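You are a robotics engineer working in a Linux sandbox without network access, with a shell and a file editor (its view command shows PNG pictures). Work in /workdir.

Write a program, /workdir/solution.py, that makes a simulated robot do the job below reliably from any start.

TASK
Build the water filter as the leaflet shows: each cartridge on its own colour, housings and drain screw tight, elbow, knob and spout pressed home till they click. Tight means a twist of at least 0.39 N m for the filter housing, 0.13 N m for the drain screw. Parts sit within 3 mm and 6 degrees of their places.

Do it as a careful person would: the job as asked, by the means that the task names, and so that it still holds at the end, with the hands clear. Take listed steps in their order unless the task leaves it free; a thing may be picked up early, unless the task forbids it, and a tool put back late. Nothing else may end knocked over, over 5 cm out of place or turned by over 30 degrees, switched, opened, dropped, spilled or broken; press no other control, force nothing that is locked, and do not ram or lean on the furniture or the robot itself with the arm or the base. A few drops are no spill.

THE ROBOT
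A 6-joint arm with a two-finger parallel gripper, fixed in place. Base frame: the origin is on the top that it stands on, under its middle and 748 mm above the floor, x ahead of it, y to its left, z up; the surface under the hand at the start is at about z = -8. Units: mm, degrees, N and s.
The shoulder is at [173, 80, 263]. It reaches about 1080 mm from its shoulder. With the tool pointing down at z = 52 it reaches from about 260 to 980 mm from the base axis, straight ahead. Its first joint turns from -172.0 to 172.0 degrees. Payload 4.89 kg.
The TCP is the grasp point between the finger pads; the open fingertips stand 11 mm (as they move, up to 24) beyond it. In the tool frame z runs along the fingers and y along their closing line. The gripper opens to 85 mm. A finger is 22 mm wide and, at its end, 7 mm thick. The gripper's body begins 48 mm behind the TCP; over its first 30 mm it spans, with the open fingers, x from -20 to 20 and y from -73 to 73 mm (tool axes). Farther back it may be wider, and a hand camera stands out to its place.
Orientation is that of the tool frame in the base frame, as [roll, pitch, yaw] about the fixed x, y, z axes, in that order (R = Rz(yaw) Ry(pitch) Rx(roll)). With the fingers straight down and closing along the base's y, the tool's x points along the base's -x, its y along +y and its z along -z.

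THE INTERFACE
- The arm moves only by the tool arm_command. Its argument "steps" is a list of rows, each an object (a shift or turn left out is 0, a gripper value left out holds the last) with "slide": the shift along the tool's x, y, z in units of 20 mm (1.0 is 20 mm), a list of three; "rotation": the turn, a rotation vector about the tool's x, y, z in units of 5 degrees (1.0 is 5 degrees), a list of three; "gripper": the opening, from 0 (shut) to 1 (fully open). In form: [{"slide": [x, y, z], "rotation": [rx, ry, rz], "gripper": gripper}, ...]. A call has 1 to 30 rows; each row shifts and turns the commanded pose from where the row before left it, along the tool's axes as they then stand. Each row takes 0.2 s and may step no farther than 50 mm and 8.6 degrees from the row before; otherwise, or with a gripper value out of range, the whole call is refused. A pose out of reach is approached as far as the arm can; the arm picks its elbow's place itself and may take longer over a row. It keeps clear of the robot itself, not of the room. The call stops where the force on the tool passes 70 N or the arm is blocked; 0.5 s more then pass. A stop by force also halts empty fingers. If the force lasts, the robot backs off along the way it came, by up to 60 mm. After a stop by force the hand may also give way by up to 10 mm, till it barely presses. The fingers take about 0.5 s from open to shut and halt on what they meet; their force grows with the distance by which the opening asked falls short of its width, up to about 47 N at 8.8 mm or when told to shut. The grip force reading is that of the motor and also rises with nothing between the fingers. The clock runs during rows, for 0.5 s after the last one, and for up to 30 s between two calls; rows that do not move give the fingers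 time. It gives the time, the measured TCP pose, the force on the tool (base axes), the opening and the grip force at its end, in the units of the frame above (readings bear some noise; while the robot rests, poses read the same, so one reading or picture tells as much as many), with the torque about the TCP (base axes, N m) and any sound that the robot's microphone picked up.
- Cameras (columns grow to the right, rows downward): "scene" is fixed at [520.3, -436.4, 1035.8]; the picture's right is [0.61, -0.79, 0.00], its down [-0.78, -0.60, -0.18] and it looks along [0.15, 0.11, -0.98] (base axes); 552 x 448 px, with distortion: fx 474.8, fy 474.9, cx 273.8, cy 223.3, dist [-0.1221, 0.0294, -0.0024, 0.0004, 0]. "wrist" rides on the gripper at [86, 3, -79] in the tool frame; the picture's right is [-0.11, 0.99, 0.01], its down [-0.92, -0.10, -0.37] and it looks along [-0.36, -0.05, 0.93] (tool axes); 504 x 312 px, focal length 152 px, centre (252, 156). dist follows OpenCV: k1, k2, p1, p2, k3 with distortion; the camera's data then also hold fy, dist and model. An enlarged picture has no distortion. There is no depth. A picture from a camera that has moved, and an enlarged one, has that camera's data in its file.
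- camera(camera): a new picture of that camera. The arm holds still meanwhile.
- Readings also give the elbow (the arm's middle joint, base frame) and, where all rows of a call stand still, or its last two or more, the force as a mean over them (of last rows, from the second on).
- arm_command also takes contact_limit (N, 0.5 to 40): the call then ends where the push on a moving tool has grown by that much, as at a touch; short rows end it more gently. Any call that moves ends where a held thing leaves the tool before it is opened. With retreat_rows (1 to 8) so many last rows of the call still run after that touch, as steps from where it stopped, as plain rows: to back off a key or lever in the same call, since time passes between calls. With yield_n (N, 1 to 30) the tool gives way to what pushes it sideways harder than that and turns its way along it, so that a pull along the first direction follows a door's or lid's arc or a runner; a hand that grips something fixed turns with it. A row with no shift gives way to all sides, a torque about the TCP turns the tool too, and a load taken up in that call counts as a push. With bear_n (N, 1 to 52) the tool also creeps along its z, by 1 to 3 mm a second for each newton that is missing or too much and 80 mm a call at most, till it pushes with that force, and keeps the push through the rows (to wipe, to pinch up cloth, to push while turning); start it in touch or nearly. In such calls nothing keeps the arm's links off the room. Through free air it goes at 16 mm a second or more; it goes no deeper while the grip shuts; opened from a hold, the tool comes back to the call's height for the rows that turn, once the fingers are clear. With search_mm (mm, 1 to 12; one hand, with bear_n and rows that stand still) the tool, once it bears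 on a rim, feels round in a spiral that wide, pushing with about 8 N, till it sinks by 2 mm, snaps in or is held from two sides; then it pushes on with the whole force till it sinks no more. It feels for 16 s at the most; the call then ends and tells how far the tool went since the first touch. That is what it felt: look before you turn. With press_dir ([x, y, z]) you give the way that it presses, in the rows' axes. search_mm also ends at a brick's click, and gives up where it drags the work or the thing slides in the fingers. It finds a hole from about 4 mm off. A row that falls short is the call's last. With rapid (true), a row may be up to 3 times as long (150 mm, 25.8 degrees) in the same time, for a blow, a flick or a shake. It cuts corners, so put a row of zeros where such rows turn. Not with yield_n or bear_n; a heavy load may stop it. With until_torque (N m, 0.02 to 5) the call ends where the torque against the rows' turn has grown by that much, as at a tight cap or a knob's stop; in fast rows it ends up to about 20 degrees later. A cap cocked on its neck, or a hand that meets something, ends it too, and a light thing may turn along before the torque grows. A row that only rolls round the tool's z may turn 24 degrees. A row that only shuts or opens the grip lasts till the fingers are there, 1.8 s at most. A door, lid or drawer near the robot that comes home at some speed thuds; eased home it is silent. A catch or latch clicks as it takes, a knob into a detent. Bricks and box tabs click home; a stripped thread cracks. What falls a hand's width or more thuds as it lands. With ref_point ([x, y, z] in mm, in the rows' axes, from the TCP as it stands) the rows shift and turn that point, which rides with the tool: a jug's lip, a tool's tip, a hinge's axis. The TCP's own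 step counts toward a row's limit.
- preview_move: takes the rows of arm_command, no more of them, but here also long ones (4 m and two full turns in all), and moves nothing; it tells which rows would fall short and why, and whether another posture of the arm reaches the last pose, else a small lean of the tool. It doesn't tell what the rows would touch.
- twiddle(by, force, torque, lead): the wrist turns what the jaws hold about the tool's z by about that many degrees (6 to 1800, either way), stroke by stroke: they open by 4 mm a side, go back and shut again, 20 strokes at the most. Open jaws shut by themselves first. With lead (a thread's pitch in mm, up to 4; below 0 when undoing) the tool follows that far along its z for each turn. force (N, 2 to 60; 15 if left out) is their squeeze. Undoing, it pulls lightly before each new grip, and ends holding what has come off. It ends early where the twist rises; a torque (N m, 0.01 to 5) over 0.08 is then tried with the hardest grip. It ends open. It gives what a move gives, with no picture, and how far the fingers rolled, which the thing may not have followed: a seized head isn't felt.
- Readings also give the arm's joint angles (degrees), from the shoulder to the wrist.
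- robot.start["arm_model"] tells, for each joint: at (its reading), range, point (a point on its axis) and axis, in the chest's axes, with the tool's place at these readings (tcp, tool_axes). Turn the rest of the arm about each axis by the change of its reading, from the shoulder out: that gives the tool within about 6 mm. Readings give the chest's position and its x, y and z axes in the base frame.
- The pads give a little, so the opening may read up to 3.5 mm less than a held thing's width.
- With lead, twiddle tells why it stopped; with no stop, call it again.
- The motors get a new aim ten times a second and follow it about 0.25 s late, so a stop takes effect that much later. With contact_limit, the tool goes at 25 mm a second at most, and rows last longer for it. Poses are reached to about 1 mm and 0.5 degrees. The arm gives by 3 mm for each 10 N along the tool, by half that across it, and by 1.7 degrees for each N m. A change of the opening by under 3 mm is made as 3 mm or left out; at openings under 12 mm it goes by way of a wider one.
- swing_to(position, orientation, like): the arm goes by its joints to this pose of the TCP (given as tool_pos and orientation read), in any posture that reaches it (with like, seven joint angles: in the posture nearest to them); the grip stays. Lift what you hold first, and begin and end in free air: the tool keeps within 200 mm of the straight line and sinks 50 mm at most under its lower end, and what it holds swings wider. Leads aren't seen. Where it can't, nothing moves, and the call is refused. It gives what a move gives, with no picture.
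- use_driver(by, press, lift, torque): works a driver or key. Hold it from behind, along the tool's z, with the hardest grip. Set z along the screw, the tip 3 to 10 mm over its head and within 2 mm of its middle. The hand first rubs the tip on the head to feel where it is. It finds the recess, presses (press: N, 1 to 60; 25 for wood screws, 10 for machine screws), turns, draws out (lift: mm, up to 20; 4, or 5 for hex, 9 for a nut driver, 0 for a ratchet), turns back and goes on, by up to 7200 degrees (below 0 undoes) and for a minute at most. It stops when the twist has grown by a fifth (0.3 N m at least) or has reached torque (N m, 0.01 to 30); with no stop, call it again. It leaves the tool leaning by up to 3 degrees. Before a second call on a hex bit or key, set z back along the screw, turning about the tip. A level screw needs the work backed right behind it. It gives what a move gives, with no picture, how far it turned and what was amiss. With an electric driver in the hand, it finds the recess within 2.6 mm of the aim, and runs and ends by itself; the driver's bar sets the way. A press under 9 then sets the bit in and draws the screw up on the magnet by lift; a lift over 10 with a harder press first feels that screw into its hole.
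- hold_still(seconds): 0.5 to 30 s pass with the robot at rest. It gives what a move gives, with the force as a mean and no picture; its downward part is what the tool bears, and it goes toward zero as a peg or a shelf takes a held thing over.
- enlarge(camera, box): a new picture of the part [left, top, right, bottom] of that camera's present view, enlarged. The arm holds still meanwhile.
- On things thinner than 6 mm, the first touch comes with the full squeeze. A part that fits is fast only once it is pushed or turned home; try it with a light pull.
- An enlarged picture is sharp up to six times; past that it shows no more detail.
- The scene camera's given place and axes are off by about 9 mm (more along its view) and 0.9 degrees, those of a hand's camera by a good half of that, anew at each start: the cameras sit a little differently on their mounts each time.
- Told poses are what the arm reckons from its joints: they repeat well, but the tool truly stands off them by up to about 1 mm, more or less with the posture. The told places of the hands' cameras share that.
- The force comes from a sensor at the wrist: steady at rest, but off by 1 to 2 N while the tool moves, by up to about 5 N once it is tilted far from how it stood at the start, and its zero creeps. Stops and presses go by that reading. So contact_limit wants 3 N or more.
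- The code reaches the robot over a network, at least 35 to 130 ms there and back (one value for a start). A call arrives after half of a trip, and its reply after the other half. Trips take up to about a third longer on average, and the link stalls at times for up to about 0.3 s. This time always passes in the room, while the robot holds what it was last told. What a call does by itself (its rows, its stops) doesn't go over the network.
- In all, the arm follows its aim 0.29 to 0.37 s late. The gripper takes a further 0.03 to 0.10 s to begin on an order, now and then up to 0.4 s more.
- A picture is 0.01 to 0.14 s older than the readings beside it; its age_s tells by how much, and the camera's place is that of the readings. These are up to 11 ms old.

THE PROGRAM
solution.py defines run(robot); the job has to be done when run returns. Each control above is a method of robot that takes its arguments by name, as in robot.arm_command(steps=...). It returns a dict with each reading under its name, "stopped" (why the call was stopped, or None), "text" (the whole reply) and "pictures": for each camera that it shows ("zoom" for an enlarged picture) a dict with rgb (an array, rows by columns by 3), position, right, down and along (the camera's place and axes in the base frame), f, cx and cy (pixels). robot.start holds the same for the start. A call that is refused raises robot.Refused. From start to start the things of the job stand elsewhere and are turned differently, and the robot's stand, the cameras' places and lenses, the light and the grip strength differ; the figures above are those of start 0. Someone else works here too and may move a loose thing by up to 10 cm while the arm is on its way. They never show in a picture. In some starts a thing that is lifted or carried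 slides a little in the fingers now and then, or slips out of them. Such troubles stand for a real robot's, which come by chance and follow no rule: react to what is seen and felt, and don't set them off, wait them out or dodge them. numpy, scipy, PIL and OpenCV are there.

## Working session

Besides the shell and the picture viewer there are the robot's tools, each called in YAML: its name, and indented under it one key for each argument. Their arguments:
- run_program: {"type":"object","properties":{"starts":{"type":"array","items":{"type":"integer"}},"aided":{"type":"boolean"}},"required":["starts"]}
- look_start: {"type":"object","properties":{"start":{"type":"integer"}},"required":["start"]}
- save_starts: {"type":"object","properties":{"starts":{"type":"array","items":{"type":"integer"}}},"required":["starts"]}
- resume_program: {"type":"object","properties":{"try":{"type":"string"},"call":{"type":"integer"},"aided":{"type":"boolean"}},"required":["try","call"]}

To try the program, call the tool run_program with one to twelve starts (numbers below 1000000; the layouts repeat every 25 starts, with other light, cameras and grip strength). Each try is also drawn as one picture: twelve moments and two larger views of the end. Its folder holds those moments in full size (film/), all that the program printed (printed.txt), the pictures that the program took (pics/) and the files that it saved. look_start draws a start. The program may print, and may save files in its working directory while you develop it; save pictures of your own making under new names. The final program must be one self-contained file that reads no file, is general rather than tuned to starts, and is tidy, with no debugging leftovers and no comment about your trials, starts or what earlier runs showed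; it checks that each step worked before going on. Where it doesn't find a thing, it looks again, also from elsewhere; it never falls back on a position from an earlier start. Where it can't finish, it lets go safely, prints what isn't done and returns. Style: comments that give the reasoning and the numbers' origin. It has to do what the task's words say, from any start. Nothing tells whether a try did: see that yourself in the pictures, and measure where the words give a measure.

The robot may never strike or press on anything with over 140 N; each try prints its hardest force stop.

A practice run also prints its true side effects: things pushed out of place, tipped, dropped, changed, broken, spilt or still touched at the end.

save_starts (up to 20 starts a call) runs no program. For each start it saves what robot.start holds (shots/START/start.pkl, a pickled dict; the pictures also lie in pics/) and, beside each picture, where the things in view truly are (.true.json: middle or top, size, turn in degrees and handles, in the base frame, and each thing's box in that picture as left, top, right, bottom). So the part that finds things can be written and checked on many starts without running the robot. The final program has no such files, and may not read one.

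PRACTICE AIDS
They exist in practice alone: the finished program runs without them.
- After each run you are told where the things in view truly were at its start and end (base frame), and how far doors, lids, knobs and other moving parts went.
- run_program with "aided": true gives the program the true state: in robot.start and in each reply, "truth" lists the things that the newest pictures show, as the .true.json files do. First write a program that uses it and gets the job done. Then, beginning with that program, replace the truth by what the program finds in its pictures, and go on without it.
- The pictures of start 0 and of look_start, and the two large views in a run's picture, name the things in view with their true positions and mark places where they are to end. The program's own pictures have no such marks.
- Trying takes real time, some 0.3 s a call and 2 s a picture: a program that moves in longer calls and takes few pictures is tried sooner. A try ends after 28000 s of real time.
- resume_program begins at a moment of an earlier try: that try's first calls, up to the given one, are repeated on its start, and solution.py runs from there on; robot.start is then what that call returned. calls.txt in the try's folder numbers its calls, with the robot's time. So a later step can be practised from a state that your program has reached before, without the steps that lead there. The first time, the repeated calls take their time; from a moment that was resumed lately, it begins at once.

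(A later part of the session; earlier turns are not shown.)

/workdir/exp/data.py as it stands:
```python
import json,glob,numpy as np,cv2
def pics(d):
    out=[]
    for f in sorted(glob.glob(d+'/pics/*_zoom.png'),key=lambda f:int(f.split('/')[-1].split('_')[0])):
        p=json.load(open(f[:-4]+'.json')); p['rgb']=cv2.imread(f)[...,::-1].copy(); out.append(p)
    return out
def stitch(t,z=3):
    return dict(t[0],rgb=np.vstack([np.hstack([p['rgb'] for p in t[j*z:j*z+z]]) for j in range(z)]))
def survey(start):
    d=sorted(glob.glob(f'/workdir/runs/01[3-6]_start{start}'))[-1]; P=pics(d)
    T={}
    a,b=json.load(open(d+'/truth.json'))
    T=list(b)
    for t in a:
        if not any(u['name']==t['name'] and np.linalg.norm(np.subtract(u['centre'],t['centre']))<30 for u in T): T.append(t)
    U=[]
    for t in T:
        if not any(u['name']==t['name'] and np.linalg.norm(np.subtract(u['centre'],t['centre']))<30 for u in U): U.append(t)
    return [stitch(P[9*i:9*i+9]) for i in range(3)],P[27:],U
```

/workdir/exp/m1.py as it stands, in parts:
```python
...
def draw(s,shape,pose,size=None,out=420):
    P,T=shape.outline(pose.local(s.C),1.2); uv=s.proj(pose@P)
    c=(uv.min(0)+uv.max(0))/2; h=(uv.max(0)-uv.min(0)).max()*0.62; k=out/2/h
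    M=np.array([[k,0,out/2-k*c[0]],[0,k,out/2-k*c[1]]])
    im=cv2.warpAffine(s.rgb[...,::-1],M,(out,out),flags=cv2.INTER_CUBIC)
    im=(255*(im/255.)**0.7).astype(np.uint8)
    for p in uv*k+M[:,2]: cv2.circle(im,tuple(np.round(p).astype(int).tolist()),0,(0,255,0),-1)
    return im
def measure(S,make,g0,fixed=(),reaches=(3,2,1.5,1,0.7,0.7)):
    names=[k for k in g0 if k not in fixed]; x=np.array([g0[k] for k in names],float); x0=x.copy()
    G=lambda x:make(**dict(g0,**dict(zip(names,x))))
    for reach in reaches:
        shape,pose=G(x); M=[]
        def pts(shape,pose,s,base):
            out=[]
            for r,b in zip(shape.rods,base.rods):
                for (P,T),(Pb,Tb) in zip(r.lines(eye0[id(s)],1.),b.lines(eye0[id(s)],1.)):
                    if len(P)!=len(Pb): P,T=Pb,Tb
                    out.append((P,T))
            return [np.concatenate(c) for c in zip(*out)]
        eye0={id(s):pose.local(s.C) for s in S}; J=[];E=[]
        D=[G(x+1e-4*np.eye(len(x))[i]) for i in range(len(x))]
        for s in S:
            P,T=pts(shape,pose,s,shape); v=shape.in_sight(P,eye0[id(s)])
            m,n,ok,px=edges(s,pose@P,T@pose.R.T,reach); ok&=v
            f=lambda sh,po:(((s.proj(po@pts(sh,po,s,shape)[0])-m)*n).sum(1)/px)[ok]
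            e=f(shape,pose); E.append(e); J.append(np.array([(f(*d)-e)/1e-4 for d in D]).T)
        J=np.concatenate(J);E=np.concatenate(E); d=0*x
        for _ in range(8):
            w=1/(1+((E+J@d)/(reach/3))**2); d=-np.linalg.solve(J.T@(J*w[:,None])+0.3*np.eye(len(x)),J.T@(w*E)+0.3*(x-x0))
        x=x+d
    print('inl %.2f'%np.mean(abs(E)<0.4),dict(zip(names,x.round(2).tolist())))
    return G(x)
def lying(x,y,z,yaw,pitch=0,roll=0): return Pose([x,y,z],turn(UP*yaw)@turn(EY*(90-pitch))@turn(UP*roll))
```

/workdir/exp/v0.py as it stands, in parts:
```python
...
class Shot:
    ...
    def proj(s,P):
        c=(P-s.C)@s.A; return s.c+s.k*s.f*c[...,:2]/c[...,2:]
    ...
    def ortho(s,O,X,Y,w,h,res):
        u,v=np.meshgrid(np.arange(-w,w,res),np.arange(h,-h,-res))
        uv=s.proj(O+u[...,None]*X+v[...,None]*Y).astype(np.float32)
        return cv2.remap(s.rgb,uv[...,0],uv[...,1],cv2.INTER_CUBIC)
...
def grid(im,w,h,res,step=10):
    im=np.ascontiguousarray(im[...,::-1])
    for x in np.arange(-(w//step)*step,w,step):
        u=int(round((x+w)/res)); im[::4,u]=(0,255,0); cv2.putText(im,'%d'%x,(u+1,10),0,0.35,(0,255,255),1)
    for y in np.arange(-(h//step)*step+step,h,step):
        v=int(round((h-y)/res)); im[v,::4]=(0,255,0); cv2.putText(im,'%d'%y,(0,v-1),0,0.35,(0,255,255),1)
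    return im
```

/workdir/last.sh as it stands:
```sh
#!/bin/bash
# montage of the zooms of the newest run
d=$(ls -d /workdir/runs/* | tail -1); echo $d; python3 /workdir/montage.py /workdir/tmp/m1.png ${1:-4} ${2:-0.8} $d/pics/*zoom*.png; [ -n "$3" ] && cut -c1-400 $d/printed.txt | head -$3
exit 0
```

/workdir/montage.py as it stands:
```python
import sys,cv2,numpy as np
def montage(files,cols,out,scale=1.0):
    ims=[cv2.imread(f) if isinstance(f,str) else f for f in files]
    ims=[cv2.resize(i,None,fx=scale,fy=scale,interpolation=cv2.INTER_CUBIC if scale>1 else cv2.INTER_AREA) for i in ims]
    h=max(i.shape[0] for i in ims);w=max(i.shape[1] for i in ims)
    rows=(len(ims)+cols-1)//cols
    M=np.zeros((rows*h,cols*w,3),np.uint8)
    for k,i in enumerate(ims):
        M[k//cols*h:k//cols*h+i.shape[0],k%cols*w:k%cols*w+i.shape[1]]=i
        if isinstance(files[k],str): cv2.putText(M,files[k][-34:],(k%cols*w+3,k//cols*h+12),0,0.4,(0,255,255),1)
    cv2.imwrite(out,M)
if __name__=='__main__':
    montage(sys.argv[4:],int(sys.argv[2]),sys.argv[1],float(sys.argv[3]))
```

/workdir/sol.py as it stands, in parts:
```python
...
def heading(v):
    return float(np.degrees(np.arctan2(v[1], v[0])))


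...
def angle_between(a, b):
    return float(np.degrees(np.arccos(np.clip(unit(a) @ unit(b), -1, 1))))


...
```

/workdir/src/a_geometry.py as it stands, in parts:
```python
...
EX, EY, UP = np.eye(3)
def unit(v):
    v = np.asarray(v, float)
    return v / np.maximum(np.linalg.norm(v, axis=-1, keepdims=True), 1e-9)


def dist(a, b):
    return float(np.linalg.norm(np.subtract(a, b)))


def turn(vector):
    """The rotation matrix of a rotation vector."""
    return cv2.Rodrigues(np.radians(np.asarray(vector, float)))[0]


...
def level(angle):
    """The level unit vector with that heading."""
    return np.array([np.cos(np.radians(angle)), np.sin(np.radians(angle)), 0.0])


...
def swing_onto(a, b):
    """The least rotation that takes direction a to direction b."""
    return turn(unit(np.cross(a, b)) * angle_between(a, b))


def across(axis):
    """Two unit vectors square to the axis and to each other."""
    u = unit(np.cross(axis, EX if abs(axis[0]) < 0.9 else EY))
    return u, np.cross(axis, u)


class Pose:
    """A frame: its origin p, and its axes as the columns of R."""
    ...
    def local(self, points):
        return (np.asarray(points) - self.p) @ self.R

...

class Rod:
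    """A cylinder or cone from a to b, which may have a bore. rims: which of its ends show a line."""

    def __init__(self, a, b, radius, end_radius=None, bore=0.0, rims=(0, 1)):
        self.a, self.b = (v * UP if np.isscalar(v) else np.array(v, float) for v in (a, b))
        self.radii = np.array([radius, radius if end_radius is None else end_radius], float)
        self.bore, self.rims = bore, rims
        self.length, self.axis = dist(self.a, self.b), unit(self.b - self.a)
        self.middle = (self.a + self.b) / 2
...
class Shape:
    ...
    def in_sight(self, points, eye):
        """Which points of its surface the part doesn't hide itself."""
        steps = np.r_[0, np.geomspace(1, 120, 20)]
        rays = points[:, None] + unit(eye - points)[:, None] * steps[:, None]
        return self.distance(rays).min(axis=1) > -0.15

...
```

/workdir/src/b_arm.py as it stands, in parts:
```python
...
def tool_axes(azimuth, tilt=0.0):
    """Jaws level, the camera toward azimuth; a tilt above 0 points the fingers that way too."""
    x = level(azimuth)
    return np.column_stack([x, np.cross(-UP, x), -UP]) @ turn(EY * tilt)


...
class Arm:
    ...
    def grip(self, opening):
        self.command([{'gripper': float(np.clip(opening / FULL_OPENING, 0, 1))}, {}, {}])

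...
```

run_program:
  starts: [0]
  aided: true

```text
start 0: the program ran to its end; ended at 174 s after 104 calls; force stops 0; side effects: none; picture: runs/015_start0/film.png
truly, at the start (base frame, mm): filter base middle [732.0, -354.0, 17.0], turned -43.0 degrees; seal ring middle [530.0, -347.0, 7.0], turned 141.0 degrees; core tube middle [856.0, -679.0, 52.0], turned -34.0 degrees; sediment cartridge middle [529.0, -32.0, 40.0], turned -97.0 degrees; seal ring middle [577.0, -432.0, 7.0], turned 115.0 degrees; core tube middle [900.0, -621.0, 52.0], turned 95.0 degrees; carbon cartridge middle [466.0, -232.0, 40.0], turned 50.0 degrees; seal ring middle [634.0, -506.0, 7.0], turned 124.0 degrees; core tube middle [945.0, -563.0, 52.0], turned -8.0 degrees; resin cartridge middle [671.0, -160.0, 40.0], turned -80.0 degrees; filter housing middle [594.0, -202.0, 22.0], turned -141.0 degrees; filter housing middle [360.0, -251.0, 21.0], turned -91.0 degrees; filter housing middle [807.0, -218.0, 22.0], turned 110.0 degrees; inlet elbow middle [666.0, -592.0, 0.0], turned 105.0 degrees; drain screw middle [491.0, -467.0, 5.0], turned -41.0 degrees; flow knob middle [593.0, -673.0, 7.0], turned 101.0 degrees
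truly, at the end (base frame, mm): filter base middle [731.0, -354.0, 17.0], turned -43.0 degrees; seal ring middle [530.0, -347.0, 7.0], turned 141.0 degrees; core tube middle [856.0, -679.0, 52.0], turned -34.0 degrees; sediment cartridge middle [529.0, -32.0, 40.0], turned -97.0 degrees; seal ring middle [577.0, -432.0, 7.0], turned 115.0 degrees; core tube middle [900.0, -621.0, 52.0], turned 95.0 degrees; carbon cartridge middle [466.0, -232.0, 40.0], turned 50.0 degrees; seal ring middle [634.0, -506.0, 7.0], turned 124.0 degrees; core tube middle [945.0, -563.0, 52.0], turned -8.0 degrees; resin cartridge middle [671.0, -160.0, 40.0], turned -80.0 degrees; filter housing middle [594.0, -202.0, 22.0], turned -141.0 degrees; filter housing middle [360.0, -251.0, 21.0], turned -91.0 degrees; filter housing middle [807.0, -218.0, 22.0], turned 110.0 degrees; inlet elbow middle [607.0, -304.0, 44.0], turned -33.0 degrees; drain screw middle [667.0, -358.0, 38.0], turned -14.0 degrees; flow knob middle [732.0, -419.0, 40.0], turned 178.0 degrees
4] w 34.8 47.0  
bear 25 t=57.5 [ 599.6 -317.2   71.5] az -118.0 F [ 0.6  1.  22.5] T [0.45, -0.16, 0.16] w 34.8 46.9  
bear 40 t=59.0 [ 599.4 -317.1   70. ] az -118.1 F [ 0.9  3.3 37.4] T [0.71, -0.05, 0.12] w 34.8 46.8  {'heard': 'snap'}
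unload t=60.6 [ 599.6 -316.8   70.3] az -118.5 F [-0.1 -3.2  4.3] T [0.29, 0.04, 0.07] w 34.8 46.4  
   true [([-125.0, -48.0, 52.0], -33.0, 0, [24.0, 64.0])]
   true [([-125.0, -48.0, 52.0], -33.0, 0, [24.0, 64.0])]
   true [([-0.0, -0.0, 25.0], -43.0, 0, [-8.0, 42.0])]
screw [ 492.1 -466.5   30.8] az -133.0 F [-0.4 -0.1  0.4] T [0.02, -0.06, 0.0] w 23.2 47.0  
down [ 666.7 -357.7   71.7] az -69.8 F [-0.2  0.5  0.5] T [-0.02, -0.08, 0.01] w 23.2 46.6 stopped in row 7: TOUCH 
light [ 666.7 -357.7   71.8] az -69.8 F [-0.3  0.2  0.5] T [-0.03, -0.07, 0.01] w 23.2 17.2  
turn t=86.5 [ 666.4 -358.1   70.4] az 20.1 F [-0.9  1.1  3. ] T [-0.05, -0.01, 0.03] w 23.2 17.6  
   true [([-45.0, -47.0, 53.0], 111.0, 0, [31.0, 58.0])]
turn t=96.3 [ 666.5 -357.9   68.9] az 20.1 F [-0.9  0.7  3.1] T [-0.06, -0.04, 0.02] w 23.2 17.1  
   true [([-45.0, -47.0, 52.0], -159.0, 0, [30.0, 57.0])]
turn t=105.4 [ 666.3 -358.    66.9] az 20.1 F [-0.7  0.9  0.4] T [-0.09, -0.08, 0.02] w 23.2 17.2  
   true [([-45.0, -47.0, 50.0], -69.0, 0, [29.0, 56.0])]
turn t=114.4 [ 666.4 -357.8   65.5] az 20.1 F [-0.8  0.4  3.4] T [-0.03, -0.06, 0.01] w 23.2 16.9  
   true [([-45.0, -47.0, 49.0], 21.0, 0, [28.0, 55.0])]
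turn t=123.6 [ 666.6 -358.    63.4] az 20.0 F [-0.6  0.8  2.7] T [-0.04, 0.02, 0.02] w 23.2 17.9  
   true [([-45.0, -47.0, 48.0], 110.0, 0, [27.0, 54.0])]
turn t=133.8 [ 666.8 -357.9   61.6] az 20.3 F [-0.3  0.2  0.4] T [-0.05, -0.06, 0.01] w 23.2 17.3  
   true [([-45.0, -47.0, 47.0], -160.0, 0, [25.0, 53.0])]
turn t=143.0 [ 666.8 -357.9   60.3] az 85.0 F [-0.4  0.1  1.2] T [-0.03, -0.07, -0.09] w 23.2 17.3 stopped in row 16: the torque grew by the amount asked 
   true [([-45.0, -47.0, 46.0], -3.0, 0, [24.0, 52.0])]
regrip [ 666.8 -357.9   60.1] az 152.9 F [-0.1  0.   1.1] T [-0.09, 0.02, 0.0] w 23.6 46.4  
151.2 0.11 snap; 149.4 0.13 ; 147.2 0.13 ; 145.4 0.14 ; 143.2 0.14 ; 141.7 0.29 ; 139.4 0.23 ; 137.7 0.33 ; 135.9 0.44 ; 134.1 0.56 ; 132.2 0.67 ; 130.4 0.74 ; 128.3 0.63 ; 126.2 0.58 ; 123.9 0.53 ; 121.9 0.51 ; 119.9 0.46 ; 117.9 0.42 ; 115.8 0.39 ; 113.7 0.34 ; 111.6 0.30 ; 109.4 0.23 ; 107.7 0.31 ; 105.8 0.44 ; 104.1 0.55 ;    true [([-45.0, -47.0, 46.0], -14.0, 0, [24.0, 52.0])]
   true [([-0.0, -0.0, 25.0], -43.0, 0, [-8.0, 42.0])]
```

```bash
cd /workdir && ./last.sh 4 0.7 34
```

```text
/workdir/runs/015_start0
knob [ 593.2 -671.7   33.3] az 150.0 F [-0.2 -0.3  0. ] T [0.03, -0.02, 0.01] w 29.2 47.1  
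down [ 732.4 -419.8   77. ] az -133.0 F [0.1 0.6 0.4] T [-0.04, 0.02, 0.01] w 29.2 46.5 stopped in row 6: TOUCH 
   true [([45.0, -48.0, 59.0], 178.0, 1, [35.0, 67.0])]
bear 6 t=19.3 [ 732.4 -419.7   77. ] az -133.1 F [-1.6  1.8  6.4] T [0.01, 0.09, 0.0] w 29.2 47.1  
bear 12 t=20.9 [ 732.2 -419.4   76.6] az -133.0 F [-1.7  4.  12. ] T [0.06, 0.02, 0.01] w 29.2 46.4  
bear 25 t=22.4 [ 731.8 -418.7   66.1] az -133.0 F [-6.4  5.1 21. ] T [0.15, 0.18, 0.01] w 29.2 46.7  {'heard': 'snap'}
unload t=24.0 [ 731.8 -418.6   66.1] az -133.0 F [ 1.7 -1.9  2.2] T [0.03, -0.02, 0.01] w 29.2 46.5  
   true [([45.0, -47.0, 48.0], 178.0, 0, [24.0, 56.0])]
open [ 731.1 -417.7   65.1] az -133.0 F [0.2 0.2 0.4] T [-0.03, 0.02, 0.01] w 44.8 0.0  
off [ 731.5 -418.4  105.3] az -133.0 F [-0.5 -0.3  0.3] T [0.04, -0.07, -0.01] w 44.8 0.0  
elbow [ 640.3 -597.3   14.9] az 15.0 F [ 1.1 -0.6 -0.2] T [0.1, 0.08, 0.16] w 34.8 46.1  
   true [([-125.0, -48.0, 70.0], -34.0, 0, [42.0, 82.0])]
down [ 599.6 -317.    72. ] az -117.9 F [ 1.9 -1.2  0.3] T [0.26, 0.13, 0.16] w 34.8 46.5 stopped in row 10: TOUCH 
   true [([-125.0, -48.0, 54.0], -34.0, 0, [26.0, 66.0])]
bear 6 t=54.4 [ 599.9 -317.2   71.9] az -117.9 F [0.8 0.3 5.2] T [0.33, 0.09, 0.19] w 34.8 46.7  
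bear 12 t=55.9 [ 599.9 -317.1   71.8] az -118.0 F [ 1.6 -0.6  9.8] T [0.31, -0.01, 0.14] w 34.8 47.0  
bear 25 t=57.5 [ 599.6 -317.2   71.5] az -118.0 F [ 0.6  1.  22.5] T [0.45, -0.16, 0.16] w 34.8 46.9  
bear 40 t=59.0 [ 599.4 -317.1   70. ] az -118.1 F [ 0.9  3.3 37.4] T [0.71, -0.05, 0.12] w 34.8 46.8  {'heard': 'snap'}
unload t=60.6 [ 599.6 -316.8   70.3] az -118.5 F [-0.1 -3.2  4.3] T [0.29, 0.04, 0.07] w 34.8 46.4  
   true [([-125.0, -48.0, 52.0], -33.0, 0, [24.0, 64.0])]
   true [([-125.0, -48.0, 52.0], -33.0, 0, [24.0, 64.0])]
   true [([-0.0, -0.0, 25.0], -43.0, 0, [-8.0, 42.0])]
screw [ 492.1 -466.5   30.8] az -133.0 F [-0.4 -0.1  0.4] T [0.02, -0.06, 0.0] w 23.2 47.0  
down [ 666.7 -357.7   71.7] az -69.8 F [-0.2  0.5  0.5] T [-0.02, -0.08, 0.01] w 23.2 46.6 stopped in row 7: TOUCH 
light [ 666.7 -357.7   71.8] az -69.8 F [-0.3  0.2  0.5] T [-0.03, -0.07, 0.01] w 23.2 17.2  
turn t=86.5 [ 666.4 -358.1   70.4] az 20.1 F [-0.9  1.1  3. ] T [-0.05, -0.01, 0.03] w 23.2 17.6  
   true [([-45.0, -47.0, 53.0], 111.0, 0, [31.0, 58.0])]
turn t=96.3 [ 666.5 -357.9   68.9] az 20.1 F [-0.9  0.7  3.1] T [-0.06, -0.04, 0.02] w 23.2 17.1  
   true [([-45.0, -47.0, 52.0], -159.0, 0, [30.0, 57.0])]
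turn t=105.4 [ 666.3 -358.    66.9] az 20.1 F [-0.7  0.9  0.4] T [-0.09, -0.08, 0.02] w 23.2 17.2  
   true [([-45.0, -47.0, 50.0], -69.0, 0, [29.0, 56.0])]
turn t=114.4 [ 666.4 -357.8   65.5] az 20.1 F [-0.8  0.4  3.4] T [-0.03, -0.06, 0.01] w 23.2 16.9  
   true [([-45.0, -47.0, 49.0], 21.0, 0, [28.0, 55.0])]
turn t=123.6 [ 666.6 -358.    63.4] az 20.0 F [-0.6  0.8  2.7] T [-0.04, 0.02, 0.02] w 23.2 17.9  
```

View /workdir/tmp/m1.png

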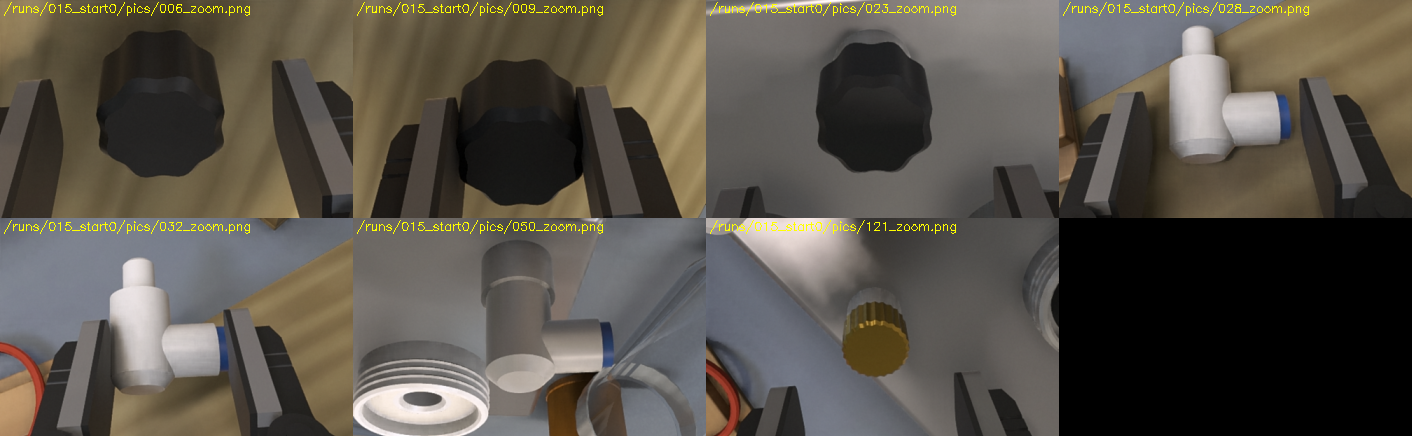

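```bash
cd /workdir
python3 - <<'E'
import re
s=open('src/a_geometry.py').read()
i=s.index('class Rod:')
s=s[:i]+'''# Sight lines that graze a solid by less than this pass it, so that it doesn't hide its own outline.
GRAZE = 0.15


class Rod:
    """A cylinder or cone from a to b (points, or heights on the z axis), perhaps with a bore.

    rims tells which of its ends show as a line in a picture; a clear rod hides nothing.
    """

    def __init__(self, a, b, radius, end_radius=None, bore=0.0, rims=(0, 1), clear=False):
        self.a, self.b = (v * UP if np.isscalar(v) else np.array(v, float) for v in (a, b))
        self.radii = np.array([radius, radius if end_radius is None else end_radius], float)
        self.bore, self.rims, self.clear = bore, rims, clear
        self.length, self.axis = dist(self.a, self.b), unit(self.b - self.a)
        self.middle = (self.a + self.b) / 2
        self.reach = float(np.hypot(self.length / 2, self.radii.max()))

    def placed(self, pose, scale=1.0):
        return Rod(pose @ (self.a * scale), pose @ (self.b * scale), *self.radii * scale,
                   self.bore * scale, self.rims, self.clear)

    def distance(self, points):
        """How far the points are from the solid; below zero inside it."""
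        d = points - self.a
        t = d @ self.axis
        r = np.sqrt(np.maximum(dot(d, d) - t * t, 0))
        radial = r - self.radii[0] - np.diff(self.radii) * np.clip(t / self.length, 0, 1)
        if self.bore:
            radial = np.maximum(radial, self.bore - r)
        axial = np.abs(t - self.length / 2) - self.length / 2
        return (np.hypot(np.maximum(radial, 0), np.maximum(axial, 0))
                + np.minimum(np.maximum(radial, axial), 0))

    def hides(self, points, eye):
        """Which points it hides: their sight lines run between its ends, mantle and bore."""
        if self.clear:
            return np.zeros(len(points), bool)
        start, ray = points - self.a, eye - points
        height, climb = start @ self.axis, ray @ self.axis + 1e-9
        ends = (np.array([[GRAZE], [self.length - GRAZE]]) - height) / climb
        start, ray = start - np.outer(height, self.axis), ray - np.outer(climb, self.axis)
        speed = dot(ray, ray) + 1e-9
        nearest = -dot(start, ray) / speed
        miss = dot(start, start) - nearest ** 2 * speed
        outer, inner = (np.sqrt(np.maximum(radius ** 2 - miss, 0) / speed)
                        for radius in (self.radii.min() - GRAZE, self.bore and self.bore + GRAZE))
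        enter = np.maximum(np.maximum(ends.min(axis=0), nearest - outer), 0)
        leave = np.minimum(np.minimum(ends.max(axis=0), nearest + outer), 1)
        return (enter < leave) & ((enter < nearest - inner) | (leave > nearest + inner))

    def circle(self, share, radius, spacing):
        """Points round the axis at that share of the length, and their tangents."""
        u, v = across(self.axis)
        angles = np.linspace(0, 2 * np.pi, max(6, int(2 * np.pi * radius / spacing)), endpoint=False)
        cos, sin = np.cos(angles)[:, None], np.sin(angles)[:, None]
        return self.a + share * (self.b - self.a) + radius * (cos * u + sin * v), cos * v - sin * u

    def lines(self, eye, spacing):
        """Points and tangents of its rims and of its two flanks as seen from the eye."""
        for end in self.rims:
            for radius in filter(None, (self.radii[end], self.bore)):
                yield self.circle(end, radius, spacing)
        height = (eye - self.a) @ self.axis
        aside = eye - self.a - height * self.axis
        slope = (self.radii[1] - self.radii[0]) / self.length
        cosine = (self.radii[0] + slope * height) / max(np.linalg.norm(aside), 1e-6)
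        # A foreshortened flank gets fewer points, so that it counts as much as it shows.
        count = round(self.length * np.linalg.norm(aside) / dist(eye, self.a) / spacing)
        if abs(cosine) < 1 and count:
            shares = (np.arange(count)[:, None] + 0.5) / count
            for sine in np.sqrt(1 - cosine ** 2) * np.array([-1, 1]):
                out = cosine * unit(aside) + sine * cross(self.axis, unit(aside))
                first, last = self.a + self.radii[0] * out, self.b + self.radii[1] * out
                yield first + shares * (last - first), np.tile(unit(last - first), (count, 1))

    def skin(self, spacing):
        """Points spread over its mantle and its end faces."""
        shares = np.linspace(0, 1, int(self.length / spacing) + 2)
        rings = [(share, np.interp(share, (0, 1), self.radii)) for share in shares]
        rings += [(end, radius) for end in self.rims
                  for radius in np.arange(self.radii[end] - spacing, self.bore, -spacing)]
        return np.concatenate([self.circle(*ring, spacing)[0] for ring in rings])


class Box:
    """A box between two corners that are given in a frame."""

    def __init__(self, low, high, pose=Pose()):
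        self.pose = Pose(pose @ (np.add(low, high) / 2), pose.R)
        self.half = np.abs(np.subtract(high, low)) / 2
        self.middle, self.reach = self.pose.p, float(np.linalg.norm(self.half))

    def placed(self, pose, scale=1.0):
        return Box(-self.half * scale, self.half * scale, pose @ Pose(self.middle * scale, self.pose.R))

    def distance(self, points):
        d = np.abs(self.pose.local(points)) - self.half
        return np.linalg.norm(np.maximum(d, 0), axis=-1) + np.minimum(d.max(axis=-1), 0)

    def hides(self, points, eye):
        start = self.pose.local(points)
        faces = (np.array([-1, 1])[:, None, None] * (self.half - GRAZE) - start) / (
            self.pose.local(eye) - start + 1e-9)
        return np.maximum(faces.min(axis=0).max(axis=1), 0) < np.minimum(faces.max(axis=0).min(axis=1), 1)


def hidden(points, eye, solids):
    """Which of the points lie behind one of the solids."""
    covered = np.zeros(len(points), bool)
    if len(points):
        rays = unit(points - eye)
        for solid in solids:
            toward = solid.middle - eye
            if toward @ toward - max((rays @ toward).max(), 0) ** 2 < solid.reach ** 2:
                covered |= solid.hides(points, eye)
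    return covered


class Shape:
    """A part's solid, made of rods, in the part's own frame."""

    def __init__(self, rods, scale=1.0):
        self.rods = [rod.placed(Pose(), scale) for rod in rods]
        self.skin = np.concatenate([rod.skin(6.0) for rod in self.rods])
        self.middle = (self.skin.min(axis=0) + self.skin.max(axis=0)) / 2
        self.reach = float(np.linalg.norm(self.skin - self.middle, axis=1).max())

    def outline(self, pose, eye, spacing):
        """Points and tangents of the lines that it shows to the eye when it stands at the pose."""
        eye = pose.local(eye)
        lines = [line for rod in self.rods for line in rod.lines(eye, spacing)]
        points, tangents = (np.concatenate(column) for column in zip(*lines))
        seen = ~hidden(points, eye, self.rods)
        return pose @ points[seen], tangents[seen] @ pose.R.T


'''
s=s.replace('''def dist(a, b):''','''def dot(a, b):
    return np.einsum('...i,...i', a, b)


def cross(a, b):
    """As np.cross, which is slow for single vectors."""
    return np.array([a[1] * b[2] - a[2] * b[1], a[2] * b[0] - a[0] * b[2], a[0] * b[1] - a[1] * b[0]])


def dist(a, b):''').replace('unit(np.cross(a, b))','unit(cross(a, b))').replace('np.cross(axis, ','cross(axis, ')
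open('src/a_geometry.py','w').write(s)
s=open('src/b_arm.py').read().replace('np.cross','cross'); open('src/b_arm.py','w').write(s)
s=open('exp/m1.py').read()
s=s.replace("P,T=shape.outline(pose.local(s.C),1.2); uv=s.proj(pose@P)","P,T=shape.outline(pose,s.C,1.0); uv=s.proj(P)").replace("v=shape.in_sight(P,eye0[id(s)])","v=~hidden(P,eye0[id(s)],shape.rods)")
open('exp/m1.py','w').write(s)
E
cat > exp/m3.py <<'E'
import sys; sys.path+=['.','exp','src']
from m1 import *
fix=np.load('tmp/fix0.npy')[:7]; k=1.18
L=lambda r:[Shot(p,fix) for p in pickle.load(open(f'runs/{r}_start0/shots.pkl','rb'))]
S5,S12,S15=L('005'),L('012'),L('015')
B=Pose([731.42,-354.14,-8.3],turn(UP*-42.96)); ims=[]
def go(name,S,show,make,g,**kw):
    print(name,end=' '); sh,po=measure(S,make,g,**kw); ims.extend(draw(S[i],sh,po) for i in show); return sh,po
def elbow(z1,z2,z3,rs,rb,rt,zo,ro,xo,xb,rbl): return Shape([Rod(0,z1,rs,rims=(0,)),Rod(z1,z2,rb,rims=(0,)),Rod(z2,z3,rb,rt),Rod((0,0,zo),(xo,0,zo),ro,rims=(1,)),Rod((xo,0,zo),(xb,0,zo),rbl,rims=(1,))],k)
def E(x,y,z,yaw,pitch,roll,**g): return elbow(**g),lying(x,y,z,yaw,pitch,roll)
go('elbow',[S15[3],S5[45],S5[46],S5[47]],[0,1,2,3],E,dict(x=682,y=-580,z=1,yaw=195,pitch=0,roll=84,z1=11,z2=31.5,z3=34,rs=4.5,rb=8,rt=5.7,zo=25,ro=6.4,xo=19,xb=21,rbl=5.5),reaches=(4,3,2,1.5,1,.7,.5,.5))
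def spout(z1,z2,z3,rs,rc,r,zt,R,ze):
    arc=[np.array([R-R*np.cos(a),0,zt+R*np.sin(a)]) for a in np.linspace(0,np.pi,7)]
    return Shape([Rod(z1,z2,rc),Rod(z2,z3,rc,r,rims=()),Rod(z3,zt,r,rims=())]+[Rod(a,b,r,rims=()) for a,b in zip(arc,arc[1:])]+[Rod(arc[-1],(2*R,0,ze),r,rims=(1,))],k)
def SP(x,y,z,yaw,lean,side,**g): return spout(**g),Pose([x,y,z],turn(UP*yaw)@turn([side,lean,0]))
foot=np.array([889,-566,-4.])+110.5*level(53)
sh,po=go('spout',[S12[0],S12[1],S12[2],S12[3],S5[64],S5[67],S5[70]],[0,2,3,5],SP,dict(x=foot[0],y=foot[1],z=-4.4,yaw=8,lean=4,side=0,z1=11,z2=33,z3=35,rs=4.5,rc=7.7,r=4.2,zt=101,R=22,ze=84),fixed=('z','rs'),reaches=(8,6,5,4,3,2,1.5,1,1,1))
go('knob',[S15[0],S5[42],S5[43],S5[44]],[0,2],lambda x,y,z0,z1,z2,r,r2:(Shape([Rod(z0,z1,r),Rod(z1,z2,r,r2,rims=())],k),Pose([x,y,-8.3])),dict(x=593,y=-672,z0=11,z1=25.5,z2=27,r=11.8,r2=10),reaches=(2,1.5,1.5))
go('screw',[S5[39],S5[40],S5[41]],[1,2],lambda x,y,z0,z1,r:(Shape([Rod(z0,z1,r)],k),Pose([x,y,-8.3])),dict(x=491.7,y=-466.3,z0=10,z1=23,r=10))
montage(ims,4,'tmp/m1.png',0.9)
E
python3 exp/m3.py
```

```text
elbow inl 0.97 {'x': 681.95, 'y': -578.65, 'z': 0.25, 'yaw': 195.0, 'pitch': 0.08, 'roll': 83.8, 'z1': 9.71, 'z2': 30.52, 'z3': 33.11, 'rs': 4.53, 'rb': 8.09, 'rt': 5.35, 'zo': 24.06, 'ro': 6.33, 'xo': 18.88, 'xb': 18.91, 'rbl': 6.29}
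spout inl 0.45 {'x': 955.49, 'y': -477.97, 'yaw': 8.07, 'lean': 3.23, 'side': -0.42, 'z1': 13.4, 'z2': 38.56, 'z3': 35.0, 'rc': 7.92, 'r': 0.66, 'zt': 100.92, 'R': 21.83, 'ze': 83.5}
knob inl 0.55 {'x': 593.01, 'y': -672.44, 'z0': 10.92, 'z1': 24.59, 'z2': 27.29, 'r': 12.07, 'r2': 10.29}
screw inl 0.86 {'x': 491.71, 'y': -466.26, 'z0': 10.12, 'z1': 21.9, 'r': 9.99}
```

View /workdir/tmp/m1.png

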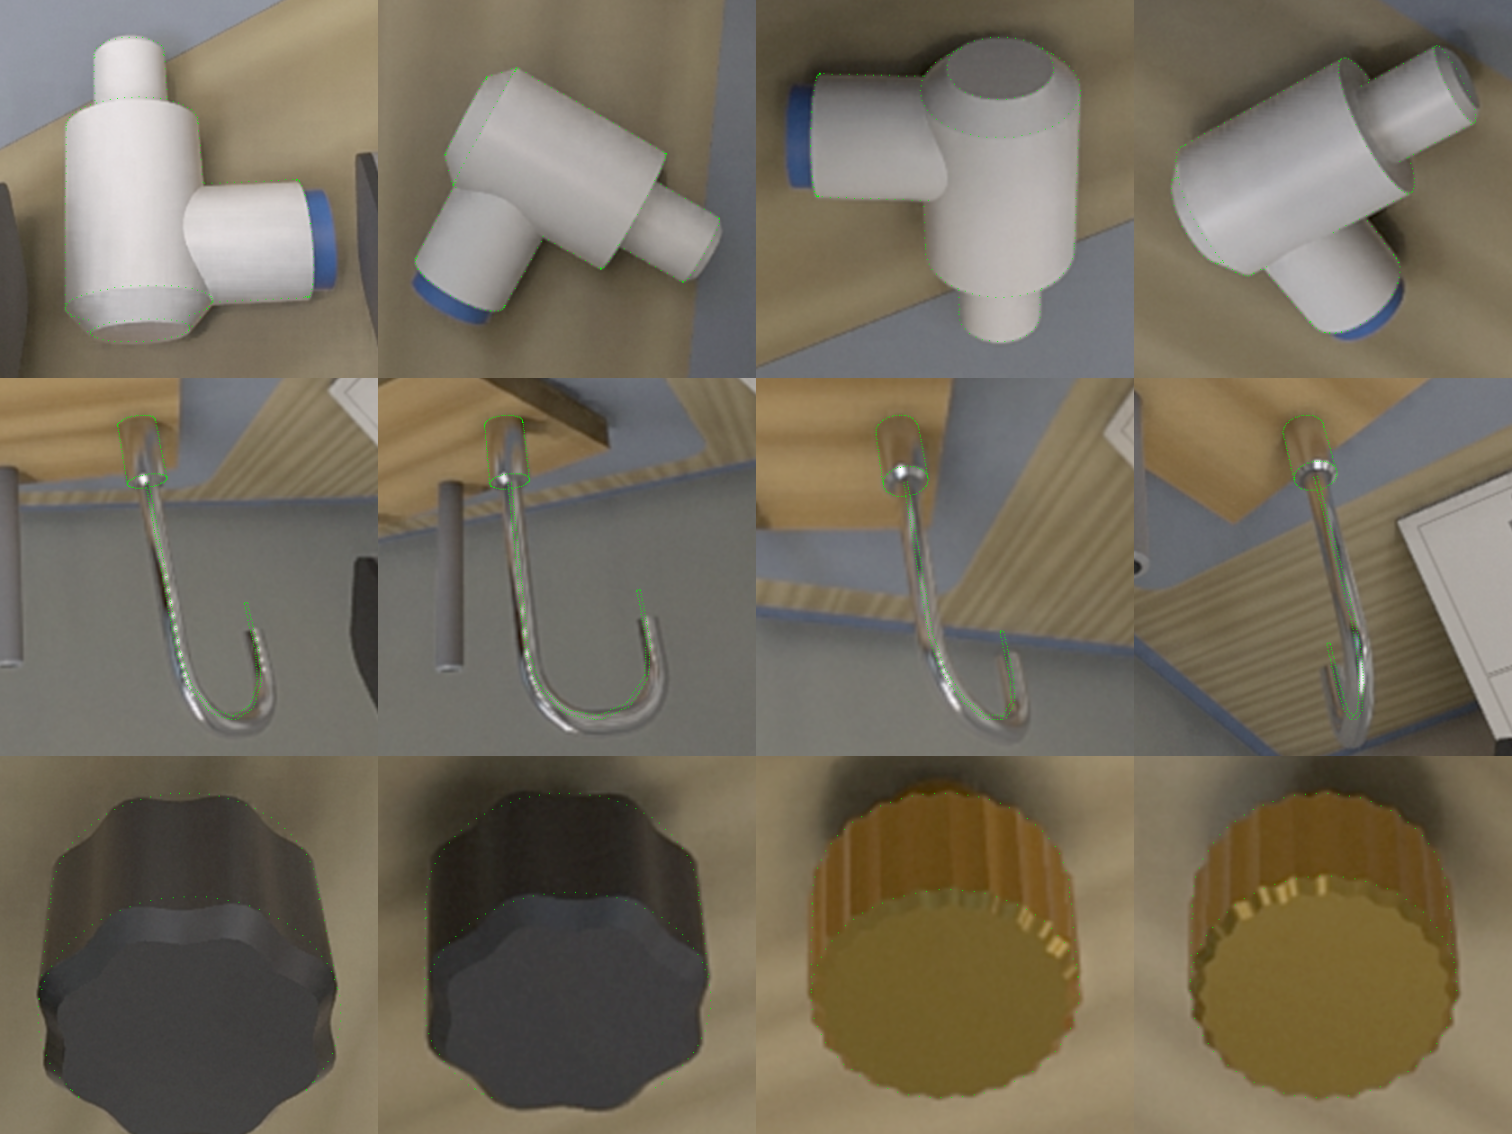

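```bash
cd /workdir && python3 - <<'E'
s=open('exp/m3.py').read()
i=s.index("go('elbow'"); j=s.index('def spout'); k=s.index("sh,po=go('spout'")
s=s[:i]+s[j:k]+'''
sh,po=go('spout',[S12[0],S12[1],S12[2],S12[3],S5[64],S5[67],S5[70]],[0,2],SP,dict(x=955.5,y=-478,z=-4.4,yaw=8,lean=3.8,side=0,z1=12.5,z2=36.5,z3=39,rs=4.5,rc=7.9,r=4.3,zt=101,R=22.5,ze=93),fixed=('z','rs','r','z3'),reaches=(3,2,1.5,1,1,1))
s=S15[0]; a=np.arange(0,360,2.); U=np.c_[np.cos(np.radians(a)),np.sin(np.radians(a)),0*a]
for s in (S15[0],S5[43]):
    ims.append(grid(s.ortho(np.array([593.0,-672.44,-8.3+27.2*k]),level(101),level(191),21,21,0.1),21,21,0.1,5))
sys.path+=['exp']
from data import *
P,C,T=survey(100); P=[Shot(p) for p in P]
def tri(*obs):
    A=np.zeros((3,3));b=np.zeros(3)
    for s,uv in obs:
        d=s.ray(uv); M=np.eye(3)-np.outer(d,d); A+=M; b+=M@s.C
    return np.linalg.solve(A,b)
def onz(s,uv,z): d=s.ray(uv); return s.C+d*(z-s.C[2])/d[2]
f=lambda u,v:(1511-u,935-150-v)
bl,br=onz(P[2],f(387,1448-786),-6),onz(P[2],f(651,1094-786),-6); print(bl,br,dist(bl,br),heading(br-bl),onz(P[0],f(932,225),-6))
def top(s,uv,c,x):
    d=s.ray(uv); p=s.C+d*((c-s.C)@x)/(d@x); return p-c,dist(p,c),angle_between(p-c,UP)
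print(top(P[2],f(472,881-786),br,unit(br-bl)))
bl,br=onz(P[0],f(218,692),-6),onz(P[0],f(658,405),-6); print(bl,br,dist(bl,br),heading(br-bl),top(P[0],f(480,117),br,unit(br-bl)))
montage(ims,4,'tmp/m1.png',0.9)
'''
open('exp/m4.py','w').write(s)
E
python3 exp/m4.py
```

```text
spout inl 0.59 {'x': 955.26, 'y': -477.7, 'yaw': 7.56, 'lean': 3.75, 'side': 0.12, 'z1': 13.46, 'z2': 38.47, 'rc': 7.95, 'zt': 103.38, 'R': 22.17, 'ze': 93.93}
[ 792.55 -104.97   -6.  ] [1028.51 -413.78   -6.  ] 388.64346873287593 -52.616417588706746 [ 794.86 -104.53   -6.  ]
(array([110.44,  84.39, 241.26]), 278.4320869250567, 29.945446306606783)
[315.05 468.67  -6.  ] [563.95 170.24  -6.  ] 388.60388215723407 -50.16993187142303 (array([ 97.62,  81.42, 248.87]), 279.454472940076, 27.056305243214304)
```

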